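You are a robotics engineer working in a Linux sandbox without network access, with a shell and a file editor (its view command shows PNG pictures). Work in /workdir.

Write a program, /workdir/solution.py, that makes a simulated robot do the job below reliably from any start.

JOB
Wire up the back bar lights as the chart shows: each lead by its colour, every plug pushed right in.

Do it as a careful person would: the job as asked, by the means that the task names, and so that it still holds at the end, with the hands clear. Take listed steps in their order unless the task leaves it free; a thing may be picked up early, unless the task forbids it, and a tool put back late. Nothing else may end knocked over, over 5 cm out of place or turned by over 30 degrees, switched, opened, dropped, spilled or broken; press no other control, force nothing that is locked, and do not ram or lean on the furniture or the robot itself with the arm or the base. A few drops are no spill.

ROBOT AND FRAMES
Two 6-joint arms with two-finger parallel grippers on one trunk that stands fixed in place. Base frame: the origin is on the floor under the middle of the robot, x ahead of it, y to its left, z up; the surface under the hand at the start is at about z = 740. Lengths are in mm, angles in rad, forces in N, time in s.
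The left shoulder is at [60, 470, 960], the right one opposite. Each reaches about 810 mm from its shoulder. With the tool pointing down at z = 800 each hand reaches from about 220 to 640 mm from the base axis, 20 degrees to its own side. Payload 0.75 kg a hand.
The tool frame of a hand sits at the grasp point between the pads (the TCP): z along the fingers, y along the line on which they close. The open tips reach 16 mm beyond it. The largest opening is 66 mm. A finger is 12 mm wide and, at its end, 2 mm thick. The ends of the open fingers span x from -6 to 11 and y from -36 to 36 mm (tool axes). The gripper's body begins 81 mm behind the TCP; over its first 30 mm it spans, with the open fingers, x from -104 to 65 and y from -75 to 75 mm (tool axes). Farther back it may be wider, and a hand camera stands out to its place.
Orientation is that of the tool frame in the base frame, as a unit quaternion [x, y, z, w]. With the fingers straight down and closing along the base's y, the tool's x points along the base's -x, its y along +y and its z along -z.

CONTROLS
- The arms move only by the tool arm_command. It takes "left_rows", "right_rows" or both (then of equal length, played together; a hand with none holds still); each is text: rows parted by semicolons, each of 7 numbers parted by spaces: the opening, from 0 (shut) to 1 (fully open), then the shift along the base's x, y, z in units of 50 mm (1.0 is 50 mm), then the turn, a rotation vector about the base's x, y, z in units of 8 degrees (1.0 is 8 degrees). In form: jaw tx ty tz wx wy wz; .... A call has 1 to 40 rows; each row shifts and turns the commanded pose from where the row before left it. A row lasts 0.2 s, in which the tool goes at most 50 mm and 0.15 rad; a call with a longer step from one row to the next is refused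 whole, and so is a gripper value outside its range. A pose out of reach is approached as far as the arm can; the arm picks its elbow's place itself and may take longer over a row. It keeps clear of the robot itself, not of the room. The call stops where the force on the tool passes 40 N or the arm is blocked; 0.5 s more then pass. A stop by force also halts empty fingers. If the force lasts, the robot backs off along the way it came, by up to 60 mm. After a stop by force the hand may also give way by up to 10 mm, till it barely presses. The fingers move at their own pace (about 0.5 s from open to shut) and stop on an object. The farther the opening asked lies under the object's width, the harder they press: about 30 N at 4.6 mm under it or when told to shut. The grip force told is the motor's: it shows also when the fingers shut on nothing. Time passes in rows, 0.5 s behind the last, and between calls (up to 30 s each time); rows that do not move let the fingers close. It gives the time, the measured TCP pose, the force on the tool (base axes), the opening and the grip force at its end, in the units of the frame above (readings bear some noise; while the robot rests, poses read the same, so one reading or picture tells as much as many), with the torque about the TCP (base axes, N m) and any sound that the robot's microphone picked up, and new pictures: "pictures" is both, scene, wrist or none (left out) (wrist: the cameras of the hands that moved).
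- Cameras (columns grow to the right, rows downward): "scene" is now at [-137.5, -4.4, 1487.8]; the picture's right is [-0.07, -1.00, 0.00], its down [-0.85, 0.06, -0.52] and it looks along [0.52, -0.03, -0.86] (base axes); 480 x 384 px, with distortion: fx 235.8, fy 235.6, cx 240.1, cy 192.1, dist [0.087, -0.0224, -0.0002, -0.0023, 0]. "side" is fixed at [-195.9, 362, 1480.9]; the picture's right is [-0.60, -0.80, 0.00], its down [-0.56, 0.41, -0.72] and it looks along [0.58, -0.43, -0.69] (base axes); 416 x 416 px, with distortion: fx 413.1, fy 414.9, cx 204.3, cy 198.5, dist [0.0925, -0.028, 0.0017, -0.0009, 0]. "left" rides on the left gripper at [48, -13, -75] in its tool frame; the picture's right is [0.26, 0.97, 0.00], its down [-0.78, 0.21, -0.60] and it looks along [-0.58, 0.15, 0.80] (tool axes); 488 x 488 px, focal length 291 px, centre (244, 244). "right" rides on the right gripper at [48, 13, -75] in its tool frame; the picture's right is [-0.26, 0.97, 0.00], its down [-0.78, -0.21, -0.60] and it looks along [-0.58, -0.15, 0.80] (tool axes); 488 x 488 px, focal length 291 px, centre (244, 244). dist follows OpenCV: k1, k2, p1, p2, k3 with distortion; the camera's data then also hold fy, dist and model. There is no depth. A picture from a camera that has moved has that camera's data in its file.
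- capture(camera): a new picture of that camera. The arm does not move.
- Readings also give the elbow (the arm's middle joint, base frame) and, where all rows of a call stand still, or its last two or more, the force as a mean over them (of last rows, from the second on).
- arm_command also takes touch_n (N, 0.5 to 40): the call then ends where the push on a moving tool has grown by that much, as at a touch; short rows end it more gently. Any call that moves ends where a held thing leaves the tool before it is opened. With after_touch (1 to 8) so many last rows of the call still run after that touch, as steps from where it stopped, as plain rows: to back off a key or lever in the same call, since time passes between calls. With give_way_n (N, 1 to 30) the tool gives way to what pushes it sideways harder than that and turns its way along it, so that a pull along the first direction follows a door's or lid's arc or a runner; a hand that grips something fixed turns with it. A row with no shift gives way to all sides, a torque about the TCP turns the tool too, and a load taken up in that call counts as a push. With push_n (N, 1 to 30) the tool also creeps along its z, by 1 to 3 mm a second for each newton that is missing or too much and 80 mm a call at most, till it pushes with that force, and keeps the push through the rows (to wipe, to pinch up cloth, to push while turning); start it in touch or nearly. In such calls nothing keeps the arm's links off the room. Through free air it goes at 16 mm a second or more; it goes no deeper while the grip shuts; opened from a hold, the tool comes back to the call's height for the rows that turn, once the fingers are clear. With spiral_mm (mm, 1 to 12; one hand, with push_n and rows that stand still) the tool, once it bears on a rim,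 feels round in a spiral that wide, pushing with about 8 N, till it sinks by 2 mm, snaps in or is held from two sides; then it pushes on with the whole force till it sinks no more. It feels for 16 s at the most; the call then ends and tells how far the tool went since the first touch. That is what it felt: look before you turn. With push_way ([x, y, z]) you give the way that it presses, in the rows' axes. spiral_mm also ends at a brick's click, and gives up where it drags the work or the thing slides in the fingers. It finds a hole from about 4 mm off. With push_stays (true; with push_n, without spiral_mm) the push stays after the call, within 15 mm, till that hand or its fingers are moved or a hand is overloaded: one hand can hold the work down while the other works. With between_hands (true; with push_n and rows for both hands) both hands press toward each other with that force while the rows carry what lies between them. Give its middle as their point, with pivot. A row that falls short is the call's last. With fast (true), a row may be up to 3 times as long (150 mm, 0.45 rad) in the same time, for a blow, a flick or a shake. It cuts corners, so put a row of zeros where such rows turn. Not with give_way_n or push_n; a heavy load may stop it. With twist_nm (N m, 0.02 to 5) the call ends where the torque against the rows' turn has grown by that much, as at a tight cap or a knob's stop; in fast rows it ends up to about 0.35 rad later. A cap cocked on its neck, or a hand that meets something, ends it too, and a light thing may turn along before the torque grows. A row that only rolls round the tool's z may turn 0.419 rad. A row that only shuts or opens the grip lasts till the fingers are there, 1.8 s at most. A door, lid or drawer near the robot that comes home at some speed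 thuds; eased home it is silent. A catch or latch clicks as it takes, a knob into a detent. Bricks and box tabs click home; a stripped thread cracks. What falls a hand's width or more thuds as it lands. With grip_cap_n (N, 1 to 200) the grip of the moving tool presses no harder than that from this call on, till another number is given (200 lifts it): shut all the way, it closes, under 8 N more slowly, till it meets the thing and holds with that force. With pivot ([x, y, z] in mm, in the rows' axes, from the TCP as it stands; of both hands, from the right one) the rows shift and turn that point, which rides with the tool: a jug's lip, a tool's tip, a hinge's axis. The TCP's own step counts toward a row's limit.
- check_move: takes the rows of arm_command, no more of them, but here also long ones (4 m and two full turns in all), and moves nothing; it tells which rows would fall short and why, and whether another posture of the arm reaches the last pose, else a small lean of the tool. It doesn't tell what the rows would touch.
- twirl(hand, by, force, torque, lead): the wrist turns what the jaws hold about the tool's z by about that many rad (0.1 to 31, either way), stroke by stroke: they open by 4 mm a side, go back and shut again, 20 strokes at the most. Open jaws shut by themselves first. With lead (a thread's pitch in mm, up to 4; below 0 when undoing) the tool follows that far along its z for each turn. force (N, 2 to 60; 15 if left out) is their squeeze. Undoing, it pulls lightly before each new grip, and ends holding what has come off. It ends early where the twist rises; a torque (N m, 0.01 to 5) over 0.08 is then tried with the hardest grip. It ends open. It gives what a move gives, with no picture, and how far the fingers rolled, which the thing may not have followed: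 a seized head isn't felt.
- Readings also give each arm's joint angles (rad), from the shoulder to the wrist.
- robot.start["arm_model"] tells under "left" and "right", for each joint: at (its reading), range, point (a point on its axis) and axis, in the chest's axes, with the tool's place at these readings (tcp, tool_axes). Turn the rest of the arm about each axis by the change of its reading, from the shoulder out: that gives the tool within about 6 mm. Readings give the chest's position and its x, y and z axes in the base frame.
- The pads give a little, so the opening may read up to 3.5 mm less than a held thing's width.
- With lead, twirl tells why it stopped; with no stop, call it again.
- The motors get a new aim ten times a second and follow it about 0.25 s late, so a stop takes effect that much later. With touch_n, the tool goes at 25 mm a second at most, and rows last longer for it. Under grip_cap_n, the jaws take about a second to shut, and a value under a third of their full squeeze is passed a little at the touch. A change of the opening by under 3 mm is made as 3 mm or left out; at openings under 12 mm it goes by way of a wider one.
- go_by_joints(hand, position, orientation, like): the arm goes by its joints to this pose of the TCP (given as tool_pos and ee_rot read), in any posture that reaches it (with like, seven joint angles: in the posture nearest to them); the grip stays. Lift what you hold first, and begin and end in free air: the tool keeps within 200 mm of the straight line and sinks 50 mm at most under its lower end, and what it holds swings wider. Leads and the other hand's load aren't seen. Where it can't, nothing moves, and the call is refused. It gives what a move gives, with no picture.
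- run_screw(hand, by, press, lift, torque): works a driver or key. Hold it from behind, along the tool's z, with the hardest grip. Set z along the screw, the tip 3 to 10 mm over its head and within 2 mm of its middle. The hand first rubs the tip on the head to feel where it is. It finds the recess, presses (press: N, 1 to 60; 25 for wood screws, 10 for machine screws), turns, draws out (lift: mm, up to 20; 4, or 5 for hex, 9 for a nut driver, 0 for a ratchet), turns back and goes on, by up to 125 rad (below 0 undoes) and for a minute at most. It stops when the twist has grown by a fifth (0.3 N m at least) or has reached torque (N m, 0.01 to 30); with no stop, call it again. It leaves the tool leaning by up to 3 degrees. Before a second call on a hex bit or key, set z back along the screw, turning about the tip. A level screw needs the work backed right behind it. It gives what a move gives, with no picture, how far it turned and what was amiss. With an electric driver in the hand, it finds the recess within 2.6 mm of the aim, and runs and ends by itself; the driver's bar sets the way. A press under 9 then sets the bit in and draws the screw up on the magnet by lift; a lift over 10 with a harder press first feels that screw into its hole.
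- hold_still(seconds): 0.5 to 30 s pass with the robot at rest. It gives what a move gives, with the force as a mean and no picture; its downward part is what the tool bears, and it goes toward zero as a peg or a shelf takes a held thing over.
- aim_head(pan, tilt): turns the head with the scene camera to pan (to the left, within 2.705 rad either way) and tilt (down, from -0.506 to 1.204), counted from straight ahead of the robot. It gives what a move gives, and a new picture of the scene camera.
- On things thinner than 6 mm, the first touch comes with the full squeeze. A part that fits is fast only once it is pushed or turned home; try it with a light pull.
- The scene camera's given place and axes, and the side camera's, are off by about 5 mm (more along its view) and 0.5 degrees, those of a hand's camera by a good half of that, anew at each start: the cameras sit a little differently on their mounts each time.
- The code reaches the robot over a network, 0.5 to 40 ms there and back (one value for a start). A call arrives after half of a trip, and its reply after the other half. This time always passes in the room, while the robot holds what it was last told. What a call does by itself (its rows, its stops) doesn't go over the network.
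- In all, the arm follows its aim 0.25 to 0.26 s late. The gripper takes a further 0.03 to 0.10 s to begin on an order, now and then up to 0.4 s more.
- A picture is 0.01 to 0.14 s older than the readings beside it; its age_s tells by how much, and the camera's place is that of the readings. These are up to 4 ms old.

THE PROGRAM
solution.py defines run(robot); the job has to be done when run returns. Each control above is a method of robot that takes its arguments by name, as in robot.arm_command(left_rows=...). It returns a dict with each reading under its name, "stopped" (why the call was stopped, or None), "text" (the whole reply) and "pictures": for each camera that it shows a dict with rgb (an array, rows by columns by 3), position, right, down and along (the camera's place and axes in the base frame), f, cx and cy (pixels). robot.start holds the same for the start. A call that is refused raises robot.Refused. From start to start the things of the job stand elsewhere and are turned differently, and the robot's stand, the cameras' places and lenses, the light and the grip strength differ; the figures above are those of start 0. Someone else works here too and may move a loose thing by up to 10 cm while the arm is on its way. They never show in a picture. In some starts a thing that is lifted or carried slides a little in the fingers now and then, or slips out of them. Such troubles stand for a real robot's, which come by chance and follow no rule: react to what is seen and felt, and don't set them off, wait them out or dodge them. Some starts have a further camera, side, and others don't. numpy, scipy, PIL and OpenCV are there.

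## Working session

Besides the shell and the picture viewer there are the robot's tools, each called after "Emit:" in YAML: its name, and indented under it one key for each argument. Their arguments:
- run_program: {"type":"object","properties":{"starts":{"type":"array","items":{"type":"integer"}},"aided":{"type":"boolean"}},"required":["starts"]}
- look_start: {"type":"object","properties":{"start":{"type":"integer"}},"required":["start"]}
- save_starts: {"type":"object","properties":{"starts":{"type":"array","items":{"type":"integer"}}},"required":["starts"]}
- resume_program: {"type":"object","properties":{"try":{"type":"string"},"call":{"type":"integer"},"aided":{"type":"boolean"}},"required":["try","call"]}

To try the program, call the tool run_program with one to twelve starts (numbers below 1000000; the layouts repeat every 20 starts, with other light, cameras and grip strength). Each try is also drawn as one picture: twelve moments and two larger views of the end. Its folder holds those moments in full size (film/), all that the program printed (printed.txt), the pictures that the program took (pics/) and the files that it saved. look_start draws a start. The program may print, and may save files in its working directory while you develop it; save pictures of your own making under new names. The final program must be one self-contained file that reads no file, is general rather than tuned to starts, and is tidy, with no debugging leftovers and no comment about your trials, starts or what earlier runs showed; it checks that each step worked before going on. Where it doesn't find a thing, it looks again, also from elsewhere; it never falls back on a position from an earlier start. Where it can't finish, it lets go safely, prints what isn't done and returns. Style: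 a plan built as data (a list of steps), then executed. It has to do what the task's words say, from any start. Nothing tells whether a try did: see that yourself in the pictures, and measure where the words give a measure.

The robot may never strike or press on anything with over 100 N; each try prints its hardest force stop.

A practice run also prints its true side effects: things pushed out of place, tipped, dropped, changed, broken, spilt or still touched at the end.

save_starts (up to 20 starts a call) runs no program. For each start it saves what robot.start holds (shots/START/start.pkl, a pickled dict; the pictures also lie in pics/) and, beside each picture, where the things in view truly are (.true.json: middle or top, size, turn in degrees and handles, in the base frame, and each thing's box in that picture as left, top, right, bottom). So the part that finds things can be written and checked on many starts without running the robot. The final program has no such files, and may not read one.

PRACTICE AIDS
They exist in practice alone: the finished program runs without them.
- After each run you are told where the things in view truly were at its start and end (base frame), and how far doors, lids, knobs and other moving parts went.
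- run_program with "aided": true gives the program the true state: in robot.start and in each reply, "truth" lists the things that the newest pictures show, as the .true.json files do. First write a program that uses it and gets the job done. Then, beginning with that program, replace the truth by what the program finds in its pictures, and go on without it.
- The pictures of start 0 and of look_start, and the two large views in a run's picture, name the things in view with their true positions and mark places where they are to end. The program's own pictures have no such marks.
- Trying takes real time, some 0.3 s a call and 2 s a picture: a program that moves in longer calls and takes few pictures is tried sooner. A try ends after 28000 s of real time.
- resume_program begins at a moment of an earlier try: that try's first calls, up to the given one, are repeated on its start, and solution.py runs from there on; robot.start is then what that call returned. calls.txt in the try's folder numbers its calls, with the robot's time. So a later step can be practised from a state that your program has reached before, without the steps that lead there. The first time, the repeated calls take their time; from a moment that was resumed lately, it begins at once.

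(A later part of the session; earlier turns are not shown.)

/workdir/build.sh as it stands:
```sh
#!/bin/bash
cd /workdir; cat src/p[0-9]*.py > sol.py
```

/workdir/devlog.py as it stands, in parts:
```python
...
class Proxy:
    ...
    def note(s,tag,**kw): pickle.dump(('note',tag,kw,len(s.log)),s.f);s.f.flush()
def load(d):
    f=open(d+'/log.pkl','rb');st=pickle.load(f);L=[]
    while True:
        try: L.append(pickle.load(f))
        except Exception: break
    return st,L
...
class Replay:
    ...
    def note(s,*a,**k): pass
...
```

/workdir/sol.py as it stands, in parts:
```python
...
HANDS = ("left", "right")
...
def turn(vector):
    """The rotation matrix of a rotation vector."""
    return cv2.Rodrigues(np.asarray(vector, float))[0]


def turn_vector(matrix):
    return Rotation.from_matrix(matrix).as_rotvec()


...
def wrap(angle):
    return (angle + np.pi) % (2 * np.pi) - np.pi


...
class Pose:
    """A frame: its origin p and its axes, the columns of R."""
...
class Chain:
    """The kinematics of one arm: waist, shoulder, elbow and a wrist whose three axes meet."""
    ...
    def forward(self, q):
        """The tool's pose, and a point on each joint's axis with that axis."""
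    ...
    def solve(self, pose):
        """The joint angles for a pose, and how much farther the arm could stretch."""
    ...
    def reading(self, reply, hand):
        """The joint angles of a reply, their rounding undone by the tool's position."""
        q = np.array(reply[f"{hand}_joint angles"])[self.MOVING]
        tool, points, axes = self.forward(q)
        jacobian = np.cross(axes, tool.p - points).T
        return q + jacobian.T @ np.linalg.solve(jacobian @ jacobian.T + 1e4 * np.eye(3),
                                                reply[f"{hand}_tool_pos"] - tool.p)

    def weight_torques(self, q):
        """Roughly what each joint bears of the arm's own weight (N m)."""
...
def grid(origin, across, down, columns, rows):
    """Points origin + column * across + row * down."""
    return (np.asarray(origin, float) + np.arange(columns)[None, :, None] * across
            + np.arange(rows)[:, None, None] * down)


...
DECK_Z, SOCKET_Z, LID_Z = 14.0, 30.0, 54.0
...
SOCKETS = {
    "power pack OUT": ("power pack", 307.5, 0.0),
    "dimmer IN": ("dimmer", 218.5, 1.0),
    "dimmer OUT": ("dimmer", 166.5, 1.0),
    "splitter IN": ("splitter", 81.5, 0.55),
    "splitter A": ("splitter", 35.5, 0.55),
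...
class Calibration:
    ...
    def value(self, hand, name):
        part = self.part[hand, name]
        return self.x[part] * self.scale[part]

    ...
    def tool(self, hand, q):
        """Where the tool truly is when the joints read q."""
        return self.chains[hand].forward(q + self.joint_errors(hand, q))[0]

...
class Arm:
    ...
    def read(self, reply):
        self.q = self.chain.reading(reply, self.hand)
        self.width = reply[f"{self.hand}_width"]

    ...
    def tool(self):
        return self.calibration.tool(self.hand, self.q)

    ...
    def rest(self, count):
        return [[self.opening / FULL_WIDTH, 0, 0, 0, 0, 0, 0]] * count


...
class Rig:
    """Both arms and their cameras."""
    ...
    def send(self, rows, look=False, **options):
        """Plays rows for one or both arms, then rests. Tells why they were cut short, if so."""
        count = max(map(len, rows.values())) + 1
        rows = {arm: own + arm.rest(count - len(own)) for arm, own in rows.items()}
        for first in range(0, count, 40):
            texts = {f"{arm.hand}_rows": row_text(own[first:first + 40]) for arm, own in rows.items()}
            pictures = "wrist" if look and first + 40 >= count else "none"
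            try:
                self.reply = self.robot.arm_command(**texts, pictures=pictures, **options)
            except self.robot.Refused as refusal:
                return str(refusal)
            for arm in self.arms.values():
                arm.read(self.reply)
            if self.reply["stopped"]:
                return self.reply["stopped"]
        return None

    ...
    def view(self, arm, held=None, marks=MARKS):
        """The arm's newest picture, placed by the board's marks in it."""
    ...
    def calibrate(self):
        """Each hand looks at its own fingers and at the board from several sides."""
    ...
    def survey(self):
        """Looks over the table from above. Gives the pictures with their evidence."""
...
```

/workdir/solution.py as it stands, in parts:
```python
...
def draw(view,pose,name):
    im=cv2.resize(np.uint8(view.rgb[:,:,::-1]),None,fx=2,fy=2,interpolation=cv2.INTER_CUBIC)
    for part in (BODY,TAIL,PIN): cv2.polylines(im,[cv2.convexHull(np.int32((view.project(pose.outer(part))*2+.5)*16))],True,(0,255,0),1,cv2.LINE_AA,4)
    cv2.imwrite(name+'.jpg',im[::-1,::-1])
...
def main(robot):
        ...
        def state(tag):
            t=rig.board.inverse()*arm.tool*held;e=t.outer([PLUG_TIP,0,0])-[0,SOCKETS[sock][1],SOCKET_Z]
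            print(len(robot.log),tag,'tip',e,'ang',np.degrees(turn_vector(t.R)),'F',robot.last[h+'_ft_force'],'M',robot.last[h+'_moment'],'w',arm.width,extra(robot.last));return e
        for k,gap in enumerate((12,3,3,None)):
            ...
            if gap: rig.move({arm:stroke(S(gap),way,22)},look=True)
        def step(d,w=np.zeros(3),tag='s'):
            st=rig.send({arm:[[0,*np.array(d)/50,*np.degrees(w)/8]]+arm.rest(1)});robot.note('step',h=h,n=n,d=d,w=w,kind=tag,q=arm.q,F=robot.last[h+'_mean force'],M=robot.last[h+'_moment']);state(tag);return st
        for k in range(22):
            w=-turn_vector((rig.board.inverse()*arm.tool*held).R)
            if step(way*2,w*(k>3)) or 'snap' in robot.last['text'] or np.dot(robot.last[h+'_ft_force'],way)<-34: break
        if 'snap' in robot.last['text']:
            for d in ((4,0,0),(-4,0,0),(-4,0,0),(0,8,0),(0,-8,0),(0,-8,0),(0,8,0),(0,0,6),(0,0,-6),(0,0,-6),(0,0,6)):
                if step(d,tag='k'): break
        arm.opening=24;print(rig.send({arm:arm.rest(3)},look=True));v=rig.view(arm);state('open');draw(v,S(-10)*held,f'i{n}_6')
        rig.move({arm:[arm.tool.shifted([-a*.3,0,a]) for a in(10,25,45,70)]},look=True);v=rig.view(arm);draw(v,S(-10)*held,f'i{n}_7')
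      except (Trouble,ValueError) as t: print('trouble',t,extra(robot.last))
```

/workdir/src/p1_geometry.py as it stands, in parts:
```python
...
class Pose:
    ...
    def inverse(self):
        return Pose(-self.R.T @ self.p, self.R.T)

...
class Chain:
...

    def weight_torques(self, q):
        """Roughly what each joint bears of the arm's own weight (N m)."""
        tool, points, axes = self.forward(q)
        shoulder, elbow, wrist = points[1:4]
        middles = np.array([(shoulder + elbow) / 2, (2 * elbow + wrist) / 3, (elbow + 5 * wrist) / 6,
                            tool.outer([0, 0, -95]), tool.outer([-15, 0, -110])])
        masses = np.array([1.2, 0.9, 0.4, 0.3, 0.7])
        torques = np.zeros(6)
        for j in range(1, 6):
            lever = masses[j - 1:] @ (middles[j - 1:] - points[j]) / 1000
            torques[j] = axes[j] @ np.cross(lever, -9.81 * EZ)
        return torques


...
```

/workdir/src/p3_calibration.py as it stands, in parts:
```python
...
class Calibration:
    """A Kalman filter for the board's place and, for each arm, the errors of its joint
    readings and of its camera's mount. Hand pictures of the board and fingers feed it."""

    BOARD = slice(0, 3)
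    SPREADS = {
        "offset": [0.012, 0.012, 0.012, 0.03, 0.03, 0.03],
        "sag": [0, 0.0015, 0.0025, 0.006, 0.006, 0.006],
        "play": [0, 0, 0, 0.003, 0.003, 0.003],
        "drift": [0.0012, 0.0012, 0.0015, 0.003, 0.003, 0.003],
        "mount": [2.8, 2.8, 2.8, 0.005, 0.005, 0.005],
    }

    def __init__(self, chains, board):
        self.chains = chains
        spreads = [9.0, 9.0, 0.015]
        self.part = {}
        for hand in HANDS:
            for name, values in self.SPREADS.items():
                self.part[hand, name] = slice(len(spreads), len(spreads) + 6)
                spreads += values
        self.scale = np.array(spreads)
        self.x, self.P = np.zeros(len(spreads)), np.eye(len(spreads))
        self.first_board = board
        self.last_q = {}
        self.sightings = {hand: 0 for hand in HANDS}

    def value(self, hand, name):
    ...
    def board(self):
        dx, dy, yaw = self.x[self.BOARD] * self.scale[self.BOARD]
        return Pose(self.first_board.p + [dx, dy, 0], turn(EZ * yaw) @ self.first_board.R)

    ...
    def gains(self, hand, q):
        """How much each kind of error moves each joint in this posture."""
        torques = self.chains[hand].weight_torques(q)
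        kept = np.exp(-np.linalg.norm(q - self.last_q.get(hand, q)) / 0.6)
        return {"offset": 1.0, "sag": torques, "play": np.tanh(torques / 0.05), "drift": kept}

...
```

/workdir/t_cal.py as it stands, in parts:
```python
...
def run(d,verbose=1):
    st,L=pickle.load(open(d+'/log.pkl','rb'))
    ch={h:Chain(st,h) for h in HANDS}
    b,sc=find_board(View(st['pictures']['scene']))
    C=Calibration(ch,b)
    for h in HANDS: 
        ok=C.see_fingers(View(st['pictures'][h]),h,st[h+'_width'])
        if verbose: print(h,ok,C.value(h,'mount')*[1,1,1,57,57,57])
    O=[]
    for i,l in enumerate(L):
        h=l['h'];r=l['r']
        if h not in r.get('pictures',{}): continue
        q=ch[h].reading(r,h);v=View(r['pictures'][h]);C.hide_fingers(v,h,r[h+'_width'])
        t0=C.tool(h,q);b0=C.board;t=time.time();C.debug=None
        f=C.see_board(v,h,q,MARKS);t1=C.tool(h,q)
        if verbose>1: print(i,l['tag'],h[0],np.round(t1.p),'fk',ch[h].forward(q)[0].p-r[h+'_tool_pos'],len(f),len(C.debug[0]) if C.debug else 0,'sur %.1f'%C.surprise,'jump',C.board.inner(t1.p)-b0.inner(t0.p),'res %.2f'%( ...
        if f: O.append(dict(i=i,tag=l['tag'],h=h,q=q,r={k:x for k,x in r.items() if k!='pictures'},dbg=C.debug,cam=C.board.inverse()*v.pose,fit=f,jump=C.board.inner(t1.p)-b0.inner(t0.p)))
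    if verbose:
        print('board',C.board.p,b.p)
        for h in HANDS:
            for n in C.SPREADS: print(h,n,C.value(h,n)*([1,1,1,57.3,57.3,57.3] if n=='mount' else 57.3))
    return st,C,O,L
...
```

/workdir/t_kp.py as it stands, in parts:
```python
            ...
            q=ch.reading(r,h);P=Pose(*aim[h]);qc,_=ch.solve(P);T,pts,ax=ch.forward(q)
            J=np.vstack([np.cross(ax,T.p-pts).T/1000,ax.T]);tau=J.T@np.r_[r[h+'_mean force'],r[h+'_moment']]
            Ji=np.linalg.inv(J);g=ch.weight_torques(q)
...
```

```bash
cd /workdir && ls runs && head -c 7000 runs/008_start1/out.txt
```

```text
002_start0
003_start0
003_start7
004_start5
004_start9
005_start13
006_start1
006_start11
006_start6
007_start1
007_start13
008_start1
008_start13
008_start21
left True
right True
board [440.9   4.4 740. ] {'left': 8, 'right': 9}
black [(array([366.7, 335.9]), 85, 0.85), (array([344. ,  63.6]), -94, 0.82)]
white [(array([ 360.7, -109.5]), 89, 0.89), (array([ 355.4, -383.3]), -91, 0.87)]
red [(array([322.4, 149.3]), 89, 0.95), (array([ 318.2, -323.9]), -92, 0.92)]
blue [(array([ 255.5, -250.6]), -112, 0.92), (array([276. , 255.9]), 94, 0.91)]
yellow [(array([209.6, -83.3]), -92, 0.98), (array([228.3, 308.7]), 87, 0.94)]
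red slack 70.01512751120637 56.93053130122633
hover [ 318.8 -323.3  746.5] -92.3 0.95 off [-3.8  1.1 50.2] [-0.9 -0.4  0.1]
hover [ 318.9 -322.7  746.5] -92.5 0.93 off [ 0.6  0.  27.9] [-0.1 -0.   0.1]
down [0.7 0.1 0.3] [-1.3, 0.5, 16.5]
None w 11.7 25.4 [ 0.5 -2.3  0.4]
held [ 1.3  0.  12.2] 20.485685449736664
['menu light, front: MENU', 'menu light, lid: MENU', 'menu light']
20 app tip [-21.9   1.5   3.1] ang [ 0.8  2.1 -0.3] F [-6.4, -4.3, 1.6] M [0.17, -0.11, 0.14] w 11.7 []
['menu light, front: MENU', 'menu light']
21 app tip [-12.3   0.1  -0.9] ang [ 0.3 -0.   0.2] F [-6.9, -6.1, 2.0] M [0.16, -0.08, 0.15] w 11.7 []
['menu light, front: MENU', 'menu light, lid: MENU']
22 app tip [-3.4  0.3 -0.1] ang [-0.3 -0.1  0.1] F [-6.5, -4.8, 1.9] M [0.1, -0.07, 0.12] w 11.7 []
['menu light, front: MENU', 'menu light, lid: MENU']
23 app tip [-2.4 -0.7  0.3] ang [ 0.   0.  -0.3] F [-6.2, -5.2, 1.6] M [0.17, -0.13, 0.16] w 11.7 []
24 s tip [-0.5  0.1 -0.1] ang [ 0.1  0.  -0.3] F [-6.1, -4.2, 2.3] M [0.17, -0.14, 0.12] w 11.7 []
25 s tip [0.7 0.1 0.2] ang [ 0.   0.1 -0.2] F [-6.4, -4.6, 1.9] M [0.16, -0.12, 0.14] w 11.7 []
26 s tip [ 2.4  0.2 -0.1] ang [ 0.   0.1 -0.3] F [-8.8, -6.0, 4.3] M [0.12, -0.18, 0.09] w 11.7 []
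27 s tip [ 3.1  0.2 -0.2] ang [-0.1  0.3 -0.3] F [-10.8, -6.0, 4.9] M [0.14, -0.15, 0.11] w 11.7 []
28 s tip [ 4.2 -0.   0. ] ang [-0.1  0.3  0.1] F [-10.5, -5.0, 6.1] M [-0.23, 0.04, -0.06] w 11.7 []
29 s tip [ 5.4  0.4 -1.4] ang [-0.2 -0.  -0.4] F [-12.6, -7.4, 8.1] M [0.02, -0.02, -0.13] w 11.7 []
30 s tip [ 5.6  0.4 -1.8] ang [-0.1  0.3  0.3] F [-12.5, -5.6, 7.5] M [-0.29, 0.04, -0.1] w 11.7 []
31 s tip [ 5.8  0.4 -2.1] ang [-0.1  0.3  0.1] F [-15.6, -6.2, 9.9] M [-0.15, 0.15, -0.2] w 11.7 []
32 s tip [ 6.3  0.3 -3.1] ang [-0.1  0.  -0.2] F [-17.3, -7.8, 13.1] M [-0.14, 0.18, -0.24] w 11.7 []
33 s tip [ 6.4  0.3 -3.6] ang [-0.2  0.1 -0.1] F [-23.4, -11.2, 12.1] M [0.05, -0.06, 0.02] w 11.7 []
34 s tip [ 6.5  0.6 -4.2] ang [-0.2  0.1 -0. ] F [-21.6, -7.5, 12.6] M [-0.28, 0.18, -0.18] w 11.7 []
35 s tip [ 6.7  0.5 -4.6] ang [-0.1  0.2  0.1] F [-25.1, -11.1, 13.5] M [-0.24, 0.16, -0.17] w 11.7 []
36 s tip [ 7.8  0.1 -6.5] ang [-0.   0.4 -0. ] F [-26.4, -11.2, 14.4] M [0.02, 0.26, -0.23] w 11.7 []
37 s tip [ 9.5  0.4 -7.2] ang [ 0.  -0.1 -0.2] F [-23.6, -9.1, 11.4] M [-0.22, 0.32, -0.22] w 11.7 []
38 s tip [ 9.7  0.5 -7.4] ang [-0.1 -0.1  0.1] F [-29.1, -12.8, 13.0] M [0.05, 0.05, -0.04] w 11.7 []
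39 s tip [11.4  0.5 -8.2] ang [0.2 0.5 0.1] F [-27.8, -13.4, 11.0] M [0.07, -0.05, 0.02] w 11.7 []
40 s tip [13.2  0.3 -9. ] ang [-0.1  0.2  0.1] F [-27.2, -11.9, 10.8] M [0.16, 0.13, -0.2] w 11.7 []
41 s tip [14.6  0.1 -9.3] ang [-0.   0.1 -0.2] F [-29.5, -12.7, 12.1] M [0.12, 0.08, -0.13] w 11.4 []
42 s tip [15.   0.1 -9.6] ang [-0.   0.1 -0.2] F [-29.6, -12.5, 13.5] M [-0.09, 0.21, -0.33] w 11.4 []
43 s tip [ 19.1   0.2 -10.6] ang [ 0.1 -0.2  0.3] F [-25.6, -10.4, 6.8] M [-0.01, 0.09, 0.03] w 10.4 []
44 s tip [ 19.3   0.1 -10.8] ang [-0.   0.1  0. ] F [-32.7, -13.9, 11.9] M [0.16, -0.05, 0.06] w 10.4 []
45 s tip [ 19.4   0.1 -10.9] ang [-0.1  0.1  0.2] F [-34.1, -15.2, 14.5] M [0.15, -0.03, 0.01] w 10.4 []
None
46 open tip [ 19.2   7.3 -10.7] ang [0.4 0.  0.2] F [-28.3, -8.8, 9.0] M [-0.04, 0.17, -0.19] w 25.2 []
blue slack 14.844332654406212 22.04453892124764
hover [ 256.7 -249.9  746.5] -112.6 0.93 off [-2.8  0.8 57.9] [-1.8  0.1  0. ]
hover [ 256.8 -249.6  746.5] -112.3 0.91 off [-0.3 -0.8 27.9] [ 0.1 -0.1 -0.2]
down [ 2.  -0.1  1. ] [-4.2, -4.3, 19.9]
None w 11.7 25.1 [ 1.8 -2.1  1.1]
held [ 2.9  0.  12.4] 20.588302676435625
['till light, front: TILL', 'till light, lid: TILL', 'till light']
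53 app tip [-24.1   4.6   5. ] ang [0.4 2.5 0. ] F [-7.4, -3.7, 1.9] M [0.11, -0.19, 0.1] w 11.7 []
['till light, front: TILL', 'till light, lid: TILL', 'till light']
54 app tip [-12.3   0.6  -0.3] ang [-0.   0.1  0.1] F [-6.9, -3.3, 2.5] M [0.1, -0.13, 0.12] w 11.7 []
['till light, front: TILL', 'till light, lid: TILL']
55 app tip [-2.6 -0.3  0.1] ang [-0.1  0.   0. ] F [-5.5, -1.5, 3.3] M [-0.02, 0.05, -0.08] w 11.7 []
['till light, front: TILL', 'till light, lid: TILL']
56 app tip [-2.6  0.1 -0.2] ang [ 0.  -0.2  0.2] F [-6.0, -3.0, 2.8] M [0.16, -0.16, 0.11] w 11.7 []
57 s tip [-1.2  0.5 -0.5] ang [ 0.1 -0.2  0. ] F [-7.0, -1.8, 2.2] M [0.15, -0.16, 0.12] w 11.7 []
58 s tip [ 0.8  0.3 -0.2] ang [ 0.  -0.1  0. ] F [-6.2, -3.2, 3.2] M [0.15, -0.13, 0.1] w 11.7 []
59 s tip [ 1.5  0.2 -0.1] ang [-0.1  0.1  0.1] F [-9.8, -4.0, 3.6] M [0.16, -0.17, 0.11] w 11.7 []
60 s tip [ 2.5 -0.  -0.4] ang [-0.1  0.2  0. ] F [-10.9, -3.7, 5.4] M [0.14, -0.17, 0.07] w 11.7 []
61 s tip [ 3.7  0.1 -0.5] ang [-0.1  0.3 -0. ] F [-14.7, -4.5, 7.4] M [0.09, -0.19, 0.05] w 11.7 []
62 s tip [ 3.9  0.1 -2. ] ang [-0.2  0.3 -0.2] F [-13.0, -3.1, 9.2] M [-0.1, 0.08, -0.15] w 11.7 []
63 s tip [ 5.1  0.1 -2.9] ang [ 0.   0.1 -0. ] F [-11.6, -1.8, 8.1] M [-0.21, 0.21, -0.22] w 11.7 []
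64 s tip [ 5.2  0.2 -3.2] ang [0.  0.1 0.1] F [-15.8, -2.5, 10.7] M [-0.21, 0.21, -0.2] w 11.7 []
65 s tip [ 5.7  0.1 -4. ] ang [-0.2  0.2  0. ] F [-21.7, -6.0, 11.2] M [0.18, -0.03, -0.07] w 11.7 []
66 s tip [ 5.8  0.2 -4.4] ang [-0.1  0.4  0.1] F [-23.0, -6.1, 11.6] M [0.01, 0.0, 0.04] w 11.7 []
67 s tip [ 6.1  0.2 -5.8] ang [-0.2  0.3  0.1] F [-22.5, -4.0, 13.8] M [-0.07, 0.23, -0.2] w 11.7 []
68 s tip [ 7.4 -0.  -7.6] ang [-0.3  0.1 -0.1] F [-23.1, -4.6, 11.5] M [-0.26, 0.21, -0.11] w 11.7 []
69 s tip [ 7.7  0.  -8.1] ang [-0.1  0.3 -0.1] F [-28.4, -5.9, 12.0] M [0.04, 0.03, 0.05] w 11.7 []
70 s tip [ 8.2 -0.1 -8.9] ang [0.1 0.3 0.1] F [-28.4, -5.8, 12.4] M [-0.24, 0.3, -0.06] w 11.7 []
71 s tip [ 9.6 -0.1 -9.8] ang [-0.2 -0.  -0.1] F [-27.6, -6.2, 14.6] M [-0.12, 0.33, -0.24] w 11.7 []
72 s tip [ 11.1   0.1 -10.6] ang [0.1 0.2 0.1] F [-28.5, -6.0, 12.4] M [-0.24, 0.27, -0.04] w 11.7 []
73 s tip [ 11.8   0.  -10.9] ang [0.1 0.3 0.2] F [-30.6, -6.2, 10.7] M [-0.03, 0.14, 0.03] w 11.7 []
74 s tip [ 14.6  -0.  -11.4] ang [-0.2 -0.3 -0.2] F [-25.2, -4.8, 8.0] M [-0.14, 0.26, -0.21] w 11.2 []
75 s tip [ 17.5  -0.1 -11.9] ang [ 0.2 -0.1  0.2] F [-24.2, -6.1, 3.2] M [0.06, -0.08, 0.09] w 9.9 []
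76 s tip [ 17.7  -0.1 -12. ] ang [0.1 0.1 0.1] F [-29.8, -6.2, 7.0] M [0.08, -0.11, 0.08] w 9.9 []
77 s tip [ 18.   -0.6 -12.4] ang [-0.3  0.4 -0.1] F [-34.4, -6.7, 11.2] M [0.17, -0.09, 0.07] w 9.9 []
stopped in row 1 (right hand): the force on the tool passed its limit at 50 N (the readings are from after the stop); the commanded pose is now the measured one
78 open tip [ 17
```

```bash
cd /workdir && cat > t_kp2.py <<'EOF'
import sys; sys.path.insert(0,'/workdir')
from sol import *
from devlog import *
np.set_printoptions(precision=2,suppress=True,linewidth=190)
import matplotlib; matplotlib.use('Agg'); import matplotlib.pyplot as plt
def meas(r,h): return Pose(r[h+'_tool_pos'],Rotation.from_quat(r[h+'_ee_rot']).as_matrix())
fig,ax=plt.subplots(3,6,figsize=(20,10))
for row,d in enumerate(['runs/008_start1','runs/008_start13','runs/008_start21']):
    st,L=load(d);ch={h:Chain(st,h) for h in HANDS}
    cmd={h:ch[h].forward(ch[h].reading(st,h))[0] for h in HANDS};D=[];seg=0
    for l in L:
        if l[0]!='call' or l[1]!='arm_command' or isinstance(l[3],str): continue
        kw,r=l[2],l[3]
        for h in HANDS:
            if h+'_rows' not in kw: continue
            rows=np.array([[float(x) for x in t.split()] for t in kw[h+'_rows'].split(';')])
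            for t in rows: cmd[h]=Pose(cmd[h].p+t[1:4]*50,turn(np.radians(t[4:]*8))@cmd[h].R)
            q=ch[h].reading(r,h);tool,pts,axes=ch[h].forward(q)
            if r['stopped']: cmd[h]=tool;seg+=1;continue
            qc=ch[h].solve(cmd[h])[0]
            F=np.array(r.get(h+'_mean force',r[h+'_ft_force']));M=np.array(r[h+'_moment'])
            tau=np.cross(axes,tool.p-pts)@F/1000+axes@M
            D.append((seg,h=='left',wrap(qc-q),tau,ch[h].weight_torques(q),len(rows)))
    for j in range(6):
        ax[row,j].scatter([x[3][j] for x in D],[x[2][j] for x in D],c=[x[0]+5*x[1] for x in D],s=[8 if x[5]<5 else 30 for x in D],cmap='tab10');ax[row,j].grid()
plt.tight_layout();plt.savefig('v/kp.png',dpi=70)
EOF
python3 t_kp2.py
```

```text
Traceback (most recent call last):
  File "/workdir/t_kp2.py", line 5, in <module>
    import matplotlib; matplotlib.use('Agg'); import matplotlib.pyplot as plt
    ^^^^^^^^^^^^^^^^^
ModuleNotFoundError: No module named 'matplotlib'
```

View /workdir/v/kp.png

```text
The path /workdir/v/kp.png does not exist. Please provide a valid path.
```

```bash
cd /workdir && cat > plot.py <<'EOF'
import cv2,numpy as np
PAL=[(180,119,31),(14,127,255),(44,160,44),(40,39,214),(189,103,148),(75,86,140),(194,119,227),(127,127,127),(34,189,188),(207,190,23)]
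def panel(x,y,c=None,title='',w=260,h=240,line=False):
    x=np.asarray(x,float);y=np.asarray(y,float);im=np.full((h,w,3),255,np.uint8);c=np.zeros(len(x),int) if c is None else np.asarray(c,int)
    x0,x1,y0,y1=x.min(),x.max()+1e-9,y.min(),y.max()+1e-9
    X=lambda v:int(40+(v-x0)/(x1-x0)*(w-50));Y=lambda v:int(h-20-(v-y0)/(y1-y0)*(h-40))
    cv2.rectangle(im,(X(x0),Y(y0)),(X(x1),Y(y1)),(200,200,200))
    if x0<0<x1: cv2.line(im,(X(0),Y(y0)),(X(0),Y(y1)),(200,200,200))
    if y0<0<y1: cv2.line(im,(X(x0),Y(0)),(X(x1),Y(0)),(200,200,200))
    for i in range(len(x)):
        cv2.circle(im,(X(x[i]),Y(y[i])),2,PAL[c[i]%10],-1)
        if line and i and c[i]==c[i-1]: cv2.line(im,(X(x[i-1]),Y(y[i-1])),(X(x[i]),Y(y[i])),PAL[c[i]%10],1)
    T=lambda s,p:cv2.putText(im,s,p,0,0.36,(0,0,0),1,cv2.LINE_AA)
    T(title,(45,12));T('%.3g'%x0,(35,h-5));T('%.3g'%x1,(w-45,h-5));T('%.3g'%y0,(0,h-20));T('%.3g'%y1,(0,25));return im
def save(name,rows): cv2.imwrite(name,np.vstack([np.hstack(r) for r in rows]))
EOF
python3 - <<'EOF'
s=open('/workdir/t_kp2.py').read()
s=s.replace("import matplotlib; matplotlib.use('Agg'); import matplotlib.pyplot as plt\n","from plot import *\n").replace("fig,ax=plt.subplots(3,6,figsize=(20,10))\n","rowsP=[]\n")
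s=s[:s.index("    for j in range(6):")]+"""    rowsP.append([panel([x[3][j] for x in D],[x[2][j] for x in D],[x[0]+5*x[1] for x in D],'j%d'%j) for j in range(6)])
save('v/kp.png',rowsP)
"""
open('/workdir/t_kp2.py','w').write(s)
EOF
python3 t_kp2.py
```

```text
(no output)
```

View /workdir/v/kp.png

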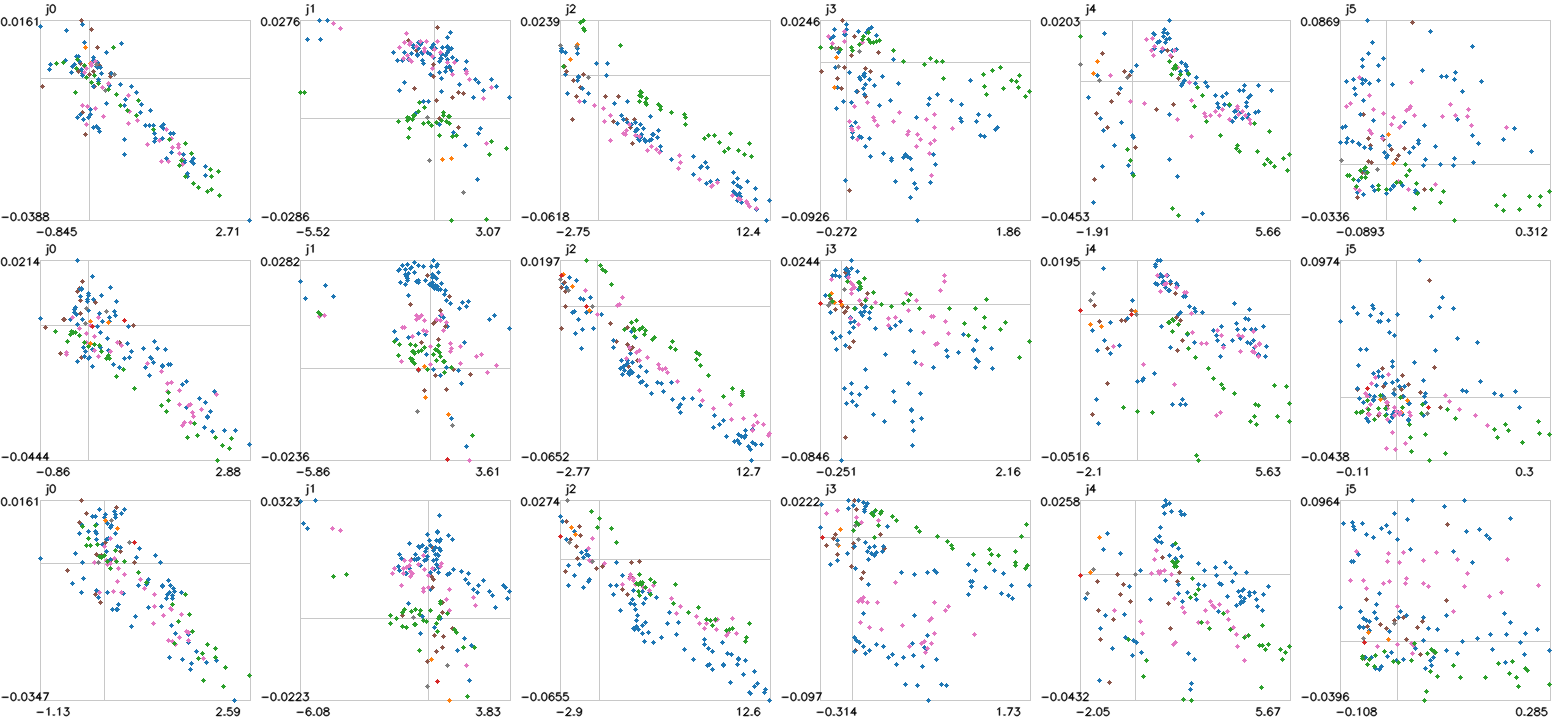

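```bash
cd /workdir && cat > t_kp3.py <<'EOF'
import sys; sys.path.insert(0,'/workdir')
from sol import *
from devlog import *
np.set_printoptions(precision=2,suppress=True,linewidth=190)
d='runs/008_start1'
st,L=load(d);ch={h:Chain(st,h) for h in HANDS}
cmd={h:ch[h].forward(ch[h].reading(st,h))[0] for h in HANDS};n=0
for l in L:
    if l[0]!='call': continue
    n+=1
    if l[1]!='arm_command' or isinstance(l[3],str): continue
    kw,r=l[2],l[3]
    for h in HANDS:
        if h+'_rows' not in kw: continue
        rows=np.array([[float(x) for x in t.split()] for t in kw[h+'_rows'].split(';')])
        for t in rows: cmd[h]=Pose(cmd[h].p+t[1:4]*50,turn(np.radians(t[4:]*8))@cmd[h].R)
        q=ch[h].reading(r,h);tool,pts,axes=ch[h].forward(q)
        if r['stopped']: cmd[h]=tool;continue
        qc=ch[h].solve(cmd[h])[0]
        F=np.array(r.get(h+'_mean force',r[h+'_ft_force']));M=np.array(r[h+'_moment'])
        tau=np.cross(axes,tool.p-pts)@F/1000+axes@M
        if h=='right' and n<47: print(n,np.round(wrap(qc-q)*1000).astype(int),tau,np.round(cmd[h].p-tool.p,1),np.round(q,3) if n in(23,33) else '')
print(r['text'])
EOF
python3 t_kp3.py
```

```text
1 [ 15   1  12 -24 -28  25] [-0.13 -0.78 -2.66  0.05 -1.11  0.03] [ 0.1  1.  -3.2] 
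2 [  4   6 -20  -8   3  10] [-0.27  1.57  1.38  0.17 -0.05  0.09] [4.5 4.7 3.8] 
3 [  4  23 -25  -9   5  12] [-0.67  0.52  3.13  0.18  1.92  0.06] [ 4.   5.5 -1.5] 
4 [  7  20  -2 -28  -2  38] [ 0.27 -0.89 -1.5  -0.11 -0.43 -0.04] [-0.6 -0.3 -5.8] 
5 [ 14  -2  11 -17 -40  24] [-0.84  0.19 -2.61  0.09 -1.43  0.07] [ 1.9  0.8 -1.5] 
6 [ 13   8   1 -69 -16  80] [-0.4   0.28 -2.35 -0.01 -1.07  0.08] [ 1.7  1.4 -1.2] 
7 [  2  24 -28   2  16  14] [-0.69  0.62  2.96  0.48  1.25 -0.07] [ 2.8  4.2 -2.5] 
8 [-10  16 -23  19  -1 -10] [-0.16  0.5   2.82  0.22  1.75 -0.05] [ 3.9  4.5 -1.9] 
9 [-11  13 -11  22 -11 -17] [-0.21  0.18  2.09 -0.    1.32 -0.05] [ 2.7  3.  -3.2] 
10 [ 1 -4 -8 -3  2  0] [ 0.37  0.74 -2.22 -0.11 -1.27  0.1 ] [1.8 2.9 3.7] 
11 [ -1  -4 -17   6   5  -4] [ 0.15  1.76  1.69 -0.09  0.12 -0.04] [0.9 3.2 6.7] 
12 [ 4  5 10 -6 -5  7] [ 0.12 -0.25 -2.35  0.03 -1.59 -0.01] [-1.2 -1.  -4.1] 
13 [ 10   5  10 -15 -12  14] [-0.09 -0.46 -2.61 -0.1  -1.17  0.06] [-0.1 -0.1 -3.9] 
14 [  3  16 -17  -8   6  10] [-0.14  1.3   3.78  0.36  1.88  0.05] [ 2.4  3.2 -1.1] 
15 [-13  16   0  14 -18 -13] [ 0.11 -1.33 -1.41 -0.17 -0.02  0.03] [ 0.5 -1.2 -6.3] 
16 [-14  16  -1  15 -18 -17] [ 0.05 -1.52 -1.39 -0.14  0.01  0.06] [ 0.4 -1.1 -6.2] 
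17 [-14  28  -6  19 -25 -18] [ 0.17 -4.39 -1.15 -0.    1.33 -0.  ] [ 0.3 -0.4 -9.6] 
18 [-21  27  -7  18 -31 -14] [ 0.59 -4.71 -0.7   0.12  1.62  0.01] [ 2.6 -0.8 -9.6] 
19 [-14  -3 -12  20 -13 -16] [ 0.15  1.86  1.2   0.25 -0.42 -0.02] [5.3 3.8 1.1] 
20 [  3  20 -23 -19  10  23] [ 0.14  0.5   2.73  0.18  1.02 -0.08] [ 4.7  2.5 -2.7] 
21 [  5  20 -27 -16  20  22] [-0.41  0.66  3.32  0.17  1.32 -0.08] [ 5.   2.6 -1.8] 
22 [  1  18 -27  -7  17  13] [-0.12  0.53  2.87  0.18  1.14 -0.08] [ 5.5  2.3 -1.5] 
23 [  3  19 -26  -9  16  13] [-0.3   0.56  2.85  0.12  1.11 -0.09] [ 4.7  2.7 -2. ] [ 0.67  0.43  2.06 -0.57  0.41  1.17]
24 [  2  17 -24 -10  15  12] [-0.32  0.22  2.67  0.14  1.11 -0.05] [ 4.8  2.  -1.6] 
25 [  1  19 -26 -13  14  15] [-0.12  0.57  3.07  0.19  1.19 -0.07] [ 5.6  1.9 -1.9] 
26 [  0  18 -27 -10  14  10] [ 0.14 -0.29  3.07  0.23  1.32 -0.04] [ 5.9  1.9 -1.6] 
27 [ -2  20 -28 -14  11  13] [ 0.07  0.02  3.71  0.28  1.58 -0.05] [ 7.2  1.9 -1.6] 
28 [ -2  21 -28 -25   6  26] [ 0.52 -0.56  3.41  0.33  1.76 -0.02] [ 8.   2.3 -1.8] 
29 [ -7  17 -27 -13   4   3] [ 0.28 -1.06  3.86  0.53  1.93  0.13] [ 8.9  1.6 -0.2] 
30 [ -7  18 -30 -23   1  16] [ 0.59 -0.54  4.45  0.44  2.27 -0.01] [10.6  1.9 -0. ] 
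31 [ -9  20 -33 -33  -1  27] [ 1.02 -1.47  4.39  0.7   2.26  0.14] [12.4  1.9  0.4] 
32 [-13  19 -36 -25  -1  12] [ 0.94 -1.69  5.26  0.83  2.7   0.17] [14.1  1.8  1.5] 
33 [-17  20 -39 -21  -5   4] [ 1.11 -0.69  7.32  0.84  3.23 -0.  ] [15.9  1.8  1.9] [ 0.65  0.46  2.03 -0.56  0.42  1.14]
34 [-20  20 -42 -19  -7  -1] [ 1.38 -0.89  6.86  0.92  3.28  0.07] [17.8  1.6  2.5] 
35 [-22  21 -46 -22  -9   3] [ 1.6  -0.68  8.04  1.06  3.71  0.07] [19.6  1.7  2.9] 
36 [-21  18 -45 -35 -10  15] [ 1.58 -0.7   8.58  1.32  3.84  0.22] [20.5  2.1  4.6] 
37 [-23  15 -46 -25  -8  -1] [ 1.75 -0.49  7.78  1.16  3.48  0.13] [20.9  1.8  5.6] 
38 [-27  18 -53 -11  -5 -16] [ 1.66  0.27 10.04  1.25  4.14  0.06] [22.7  1.8  5.8] 
39 [-23  17 -52 -35  -5  11] [ 1.73  0.7  10.23  1.17  4.22  0.01] [22.9  1.9  6.4] 
40 [-22  15 -50 -44  -7  22] [1.3  0.58 9.74 1.39 4.08 0.24] [23.   2.   7.2] 
41 [-23  14 -50 -43  -8  17] [1.6  0.48 9.89 1.35 4.09 0.16] [23.7  2.1  7.6] 
42 [-26  16 -54 -39 -10   7] [ 1.64  0.18 10.33  1.51  4.53  0.28] [25.3  2.   7.9] 
43 [-22  11 -52 -33  -3  10] [ 1.76  2.31 10.03  1.16  3.85 -0.03] [23.3  2.2  9. ] 
44 [-24  14 -57 -31  -1   5] [ 1.95  1.25 11.38  1.33  4.53  0.  ] [25.   2.2  9.1] 
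45 [-27  16 -62 -31  -3   7] [ 1.96  0.88 12.14  1.45  4.99  0.04] [26.9  2.2  9.2] 
46 [-39  11 -51 -38  -3   1] [ 2.71  1.66 10.18  1.53  3.99  0.17] [27.1 -4.9  9. ] 
time: 257.2
left_tool_pos: [292.5, 375.1, 945.7]
left_ee_rot: [0.004, 1.0, -0.015, 0.016]
left_ft_force: [0.6, -0.5, 0.0]
left_moment: [-0.01, 0.01, -0.03]
left_width: 23.7
left_finger_force: 0.1
left_joint angles: [0.375, -0.302, 0.0, 2.281, 0.017, 1.124, 0.36]
left_elbow: [30.0, 482.0, 1264.0]
right_tool_pos: [439.6, -145.6, 842.7]
right_ee_rot: [0.003, 0.979, 0.012, 0.201]
right_ft_force: [7.3, 7.0, -4.2]
right_moment: [0.14, -0.17, 0.11]
right_width: 23.9
right_finger_force: 0.1
right_joint angles: [0.817, 0.487, 0.0, 1.691, -0.429, 0.709, 1.114]
right_elbow: [192.1, -329.2, 1197.1]
right joints allow a turn about the tool's z of: [1.92, -4.189]
chest position: [0.2, -0.0, 960.0]
chest axes: [[1.0, 0.0, 0.0], [0.0, 1.0, 0.0], [0.0, 0.0, 1.0]]
head pan, tilt: [-0.178, 0.944]
stops so far: 2, the hardest at 50 N
```

```bash
cd /workdir && cat > t_kp3.py <<'EOF'
import sys; sys.path.insert(0,'/workdir')
from sol import *
from devlog import *
np.set_printoptions(precision=2,suppress=True,linewidth=190)
for d in sys.argv[1:]:
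  st,L=load(d);ch={h:Chain(st,h) for h in HANDS}
  cmd={h:ch[h].forward(ch[h].reading(st,h))[0] for h in HANDS};S={}
  for i,l in enumerate(L):
    if l[0]!='call' or l[1]!='arm_command' or isinstance(l[3],str): continue
    kw,r=l[2],l[3]
    for h in HANDS:
        if h+'_rows' not in kw: continue
        rows=np.array([[float(x) for x in t.split()] for t in kw[h+'_rows'].split(';')])
        for t in rows: cmd[h]=Pose(cmd[h].p+t[1:4]*50,turn(np.radians(t[4:]*8))@cmd[h].R)
        q=ch[h].reading(r,h);tool,pts,axes=ch[h].forward(q)
        if r['stopped']: cmd[h]=tool;continue
        F=np.array(r.get(h+'_mean force',r[h+'_ft_force']));M=np.array(r[h+'_moment'])
        Jv=np.cross(axes,tool.p-pts)
        tau=Jv@F/1000+axes@M
        if i+1<len(L) and L[i+1][0]=='note' and L[i+1][1]=='step':
            S.setdefault(L[i+1][2]['n'],[]).append((np.r_[cmd[h].p-tool.p,100*turn_vector(cmd[h].R@tool.R.T)],-np.c_[Jv,100*axes].T*tau))
  A=[];b=[]
  for n,s in S.items():
    y=np.array([x[0] for x in s]);a=np.array([x[1] for x in s]);b.append((y-y.mean(0)).ravel());A.append((a-a.mean(0)).reshape(-1,6))
  A=np.vstack(A);b=np.concatenate(b);c=np.linalg.lstsq(A,b,rcond=None)[0];print(d,1/c,np.std(b),np.std(b-A@c))
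EOF
python3 t_kp3.py runs/008_start*; cat > t_sag.py <<'EOF'
import sys; sys.path.insert(0,'/workdir')
from sol import *
from devlog import *
np.set_printoptions(precision=1,suppress=True,linewidth=190)
for d in sys.argv[1:]:
    R=Replay(d);rig=Rig(R);rig.calibrate();rig.survey();c=rig.calibration
    for h in HANDS: print(d,h,'sag',c.value(h,'sag')*1000,'sd',np.sqrt(np.diag(c.P))[c.part[h,'sag']]*c.scale[c.part[h,'sag']]*1000,'play',c.value(h,'play')*1000)
EOF
python3 t_sag.py runs/008_start* | grep sag
```

```text
runs/008_start1 [ 83.43 605.95 236.38  37.32 436.13 -51.5 ] 3.584211735636671 0.8370994303183471
runs/008_start13 [  90.25  993.53  229.84   37.94 1322.72  -68.42] 3.751033082917752 0.921060743101818
runs/008_start21 [   85.76  1085.44   210.88    37.53 -6371.95  -216.35] 3.6494960877888176 1.1263244685063214
runs/008_start1 left sag [ 0.   0.   0.  -0.9  0.3  0.1] sd [0.  0.5 1.1 5.4 5.2 6. ] play [ 0.   0.   0.  -0.9  0.   0.3]
runs/008_start1 right sag [ 0.   0.4  0.4 -1.7  0.2  0. ] sd [0.  0.5 1.1 5.4 5.2 6. ] play [ 0.   0.   0.  -0.9 -1.4  0.1]
runs/008_start13 left sag [ 0.   0.4 -0.  -0.1  0.2  0. ] sd [0.  0.5 1.1 5.3 5.3 6. ] play [ 0.   0.   0.  -0.9  0.3  0.2]
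runs/008_start13 right sag [ 0.   0.3  0.3 -0.3  0.6  0. ] sd [0.  0.5 1.1 5.3 5.2 6. ] play [ 0.   0.   0.  -0.2 -0.3  0.2]
runs/008_start21 left sag [ 0.  -0.1  0.1  0.4  0.4  0. ] sd [0.  0.5 1.1 5.4 5.2 6. ] play [ 0.   0.   0.  -0.5  0.2  0.2]
runs/008_start21 right sag [ 0.   0.1  0.1 -1.1  0.1  0. ] sd [0.  0.5 1.1 5.4 5.2 6. ] play [ 0.   0.   0.  -1.5 -1.2  0.2]
```

```bash
cd /workdir && python3 - <<'EOF'
s=open('solution.py').read()
a=s.index("        def step(d,w=np.zeros(3)");b=s.index("        arm.opening=24;")
s=s[:a]+'''        KP=np.array([85,240,230,38,150,30.]);cal=rig.calibration
        def jac():
            tool,pts,axes=arm.chain.forward(arm.q);return np.c_[np.cross(axes,tool.p-pts),axes].T
        F0=np.array(robot.last[h+'_ft_force']);total=np.zeros(6)
        def step(t,tag='s',look=True):
            st=rig.send({arm:[[0,*t[:3]/50,*np.degrees(t[3:])/8]]+arm.rest(1)},look=look);F=np.array(robot.last[h+'_mean force'])-F0
            cal.load[h]=way*(F@way)
            robot.note('step',h=h,n=n,d=t,kind=tag,q=arm.q,F=F,held=held,sock=sock)
            if look: v=rig.view(arm,held);draw(v,arm.tool*held,f'p{n}_{len(robot.log):03d}');tag+=str(len(v.marks))
            state(tag);return st,F
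        for k in range(22):
            t=rig.board.inverse()*arm.tool*held;e=t.p-[0,SOCKETS[sock][1],SOCKET_Z];e[0]=0;J=jac()
            d=np.r_[way*1.2-np.clip(0.7*e,-1.5,1.5),-0.6*turn_vector(t.R)]
            if k>2: d+=J@((J[:3].T@way)*2.0/1000/KP)
            total+=d;st,F=step(d)
            if st or 'snap' in robot.last['text'] or F@way<-28: break
        print('sag',cal.value(h,'sag')*1000,'total',total[:3],np.degrees(total[3:]))
        for k in range(3):
            J=jac();st,F=step(J@((J[:3].T@F)/1000/KP),'u',look=False)
            if st or abs(F@way)<3: break
        cal.load[h]=np.zeros(3)
'''+s[b:]
s=s.replace("'F',robot.last[h+'_ft_force'],'M',robot.last[h+'_moment']","'F',robot.last[h+'_ft_force']")
open('solution.py','w').write(s)
s=open('src/p3_calibration.py').read()
s=s.replace('"sag": [0, 0.0015','"sag": [0.0015, 0.0015').replace("        self.last_q = {}\n","        self.last_q = {}\n        self.load = {hand: np.zeros(3) for hand in HANDS}\n")
s=s.replace("torques = self.chains[hand].weight_torques(q)","torques = self.chains[hand].torques(q, self.load[hand])")
open('src/p3_calibration.py','w').write(s)
s=open('src/p1_geometry.py').read()
s=s.replace('''    def weight_torques(self, q):
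        """Roughly what each joint bears of the arm's own weight (N m)."""''','''    def torques(self, q, force):
        """Roughly what each joint bears of the arm's weight and a force on the tool (N m)."""''').replace("        torques = np.zeros(6)\n","        torques = np.cross(axes, tool.p - points) @ force / 1000\n").replace("torques[j] = axes[j] @ np.cross(lever","torques[j] += axes[j] @ np.cross(lever")
open('src/p1_geometry.py','w').write(s)
EOF
./build.sh; cp solution.py exp009.py
```

```text
(no output)
```

Emit:
run_program:
  starts: [1,13]

```text
start 1: the program ran to its end; ended at 217 s after 107 calls; force stops 1, the hardest at 40 N; side effects: none; picture: runs/009_start1/film.png
truly, at the start (base frame, mm): black lead middle [360.0, 198.0, 743.0]; black plug middle [372.0, 334.0, 746.0], turned -6.0 degrees; black plug middle [348.0, 62.0, 746.0], turned -4.0 degrees; white lead middle [360.0, -248.0, 743.0]; white plug middle [364.0, -111.0, 746.0], turned -2.0 degrees; white plug middle [358.0, -384.0, 746.0], turned -1.0 degrees; red lead middle [324.0, -89.0, 743.0]; red plug middle [327.0, 148.0, 746.0], turned -17.0 degrees; red plug middle [321.0, -325.0, 746.0], turned 50.0 degrees; blue lead middle [293.0, -1.0, 743.0]; blue plug middle [281.0, 255.0, 746.0], turned -175.0 degrees; blue plug middle [258.0, -251.0, 746.0], turned 157.0 degrees; yellow lead middle [223.0, 112.0, 743.0]; yellow plug middle [234.0, 308.0, 746.0], turned -177.0 degrees; yellow plug middle [213.0, -85.0, 746.0], turned 28.0 degrees
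truly, at the end (base frame, mm): black lead middle [351.0, 230.0, 751.0]; black plug middle [432.0, 310.0, 770.0], turned -92.0 degrees; black plug middle [342.0, 100.0, 747.0], turned -172.0 degrees; white lead middle [334.0, -154.0, 756.0]; white plug middle [353.0, -78.0, 747.0], turned 130.0 degrees; white plug middle [431.0, -150.0, 770.0], turned 91.0 degrees; red lead middle [326.0, -92.0, 749.0]; red plug middle [326.0, 137.0, 747.0], turned 179.0 degrees; red plug middle [432.0, -250.0, 770.0], turned 155.0 degrees; blue lead middle [311.0, -167.0, 749.0]; blue plug middle [282.0, 84.0, 747.0], turned 178.0 degrees; blue plug middle [432.0, -350.0, 770.0], turned 122.0 degrees; yellow lead middle [223.0, 112.0, 743.0]; yellow plug middle [234.0, 308.0, 746.0], turned -177.0 degrees; yellow plug middle [213.0, -85.0, 746.0], turned 28.0 degrees; wiring chart middle [710.0, -5.0, 873.0], turned -83.0 degrees

start 13: the program ran to its end; ended at 211 s after 101 calls; force stops 0; side effects: none; picture: runs/009_start13/film.png
truly, at the start (base frame, mm): black lead middle [400.0, 202.0, 743.0]; black plug middle [387.0, 339.0, 746.0], turned 5.0 degrees; black plug middle [413.0, 67.0, 746.0], turned 6.0 degrees; white lead middle [340.0, -223.0, 743.0]; white plug middle [339.0, -86.0, 746.0], turned 0.0 degrees; white plug middle [343.0, -359.0, 746.0], turned 1.0 degrees; red lead middle [298.0, 75.0, 743.0]; red plug middle [296.0, 312.0, 746.0], turned -3.0 degrees; red plug middle [301.0, -162.0, 746.0], turned 3.0 degrees; blue lead middle [250.0, 81.0, 743.0]; blue plug middle [228.0, 337.0, 746.0], turned 2.0 degrees; blue plug middle [270.0, -175.0, 746.0], turned 13.0 degrees; yellow lead middle [224.0, 28.0, 743.0]; yellow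 plug middle [189.0, 219.0, 746.0], turned -158.0 degrees; yellow plug middle [225.0, -168.0, 746.0], turned 178.0 degrees
truly, at the end (base frame, mm): black lead middle [349.0, 238.0, 752.0]; black plug middle [431.0, 310.0, 770.0], turned -84.0 degrees; black plug middle [372.0, 121.0, 747.0], turned -144.0 degrees; white lead middle [326.0, -144.0, 754.0]; white plug middle [325.0, -55.0, 747.0], turned 145.0 degrees; white plug middle [431.0, -150.0, 770.0], turned 90.0 degrees; red lead middle [311.0, -85.0, 750.0]; red plug middle [290.0, 144.0, 747.0], turned 175.0 degrees; red plug middle [432.0, -250.0, 770.0], turned 87.0 degrees; blue lead middle [301.0, -167.0, 748.0]; blue plug middle [243.0, 79.0, 747.0], turned -178.0 degrees; blue plug middle [432.0, -350.0, 770.0], turned -92.0 degrees; yellow lead middle [224.0, 28.0, 743.0]; yellow plug middle [190.0, 219.0, 746.0], turned -62.0 degrees; yellow plug middle [226.0, -168.0, 747.0], turned 145.0 degrees; wiring chart middle [722.0, 108.0, 873.0], turned -74.0 degrees
```

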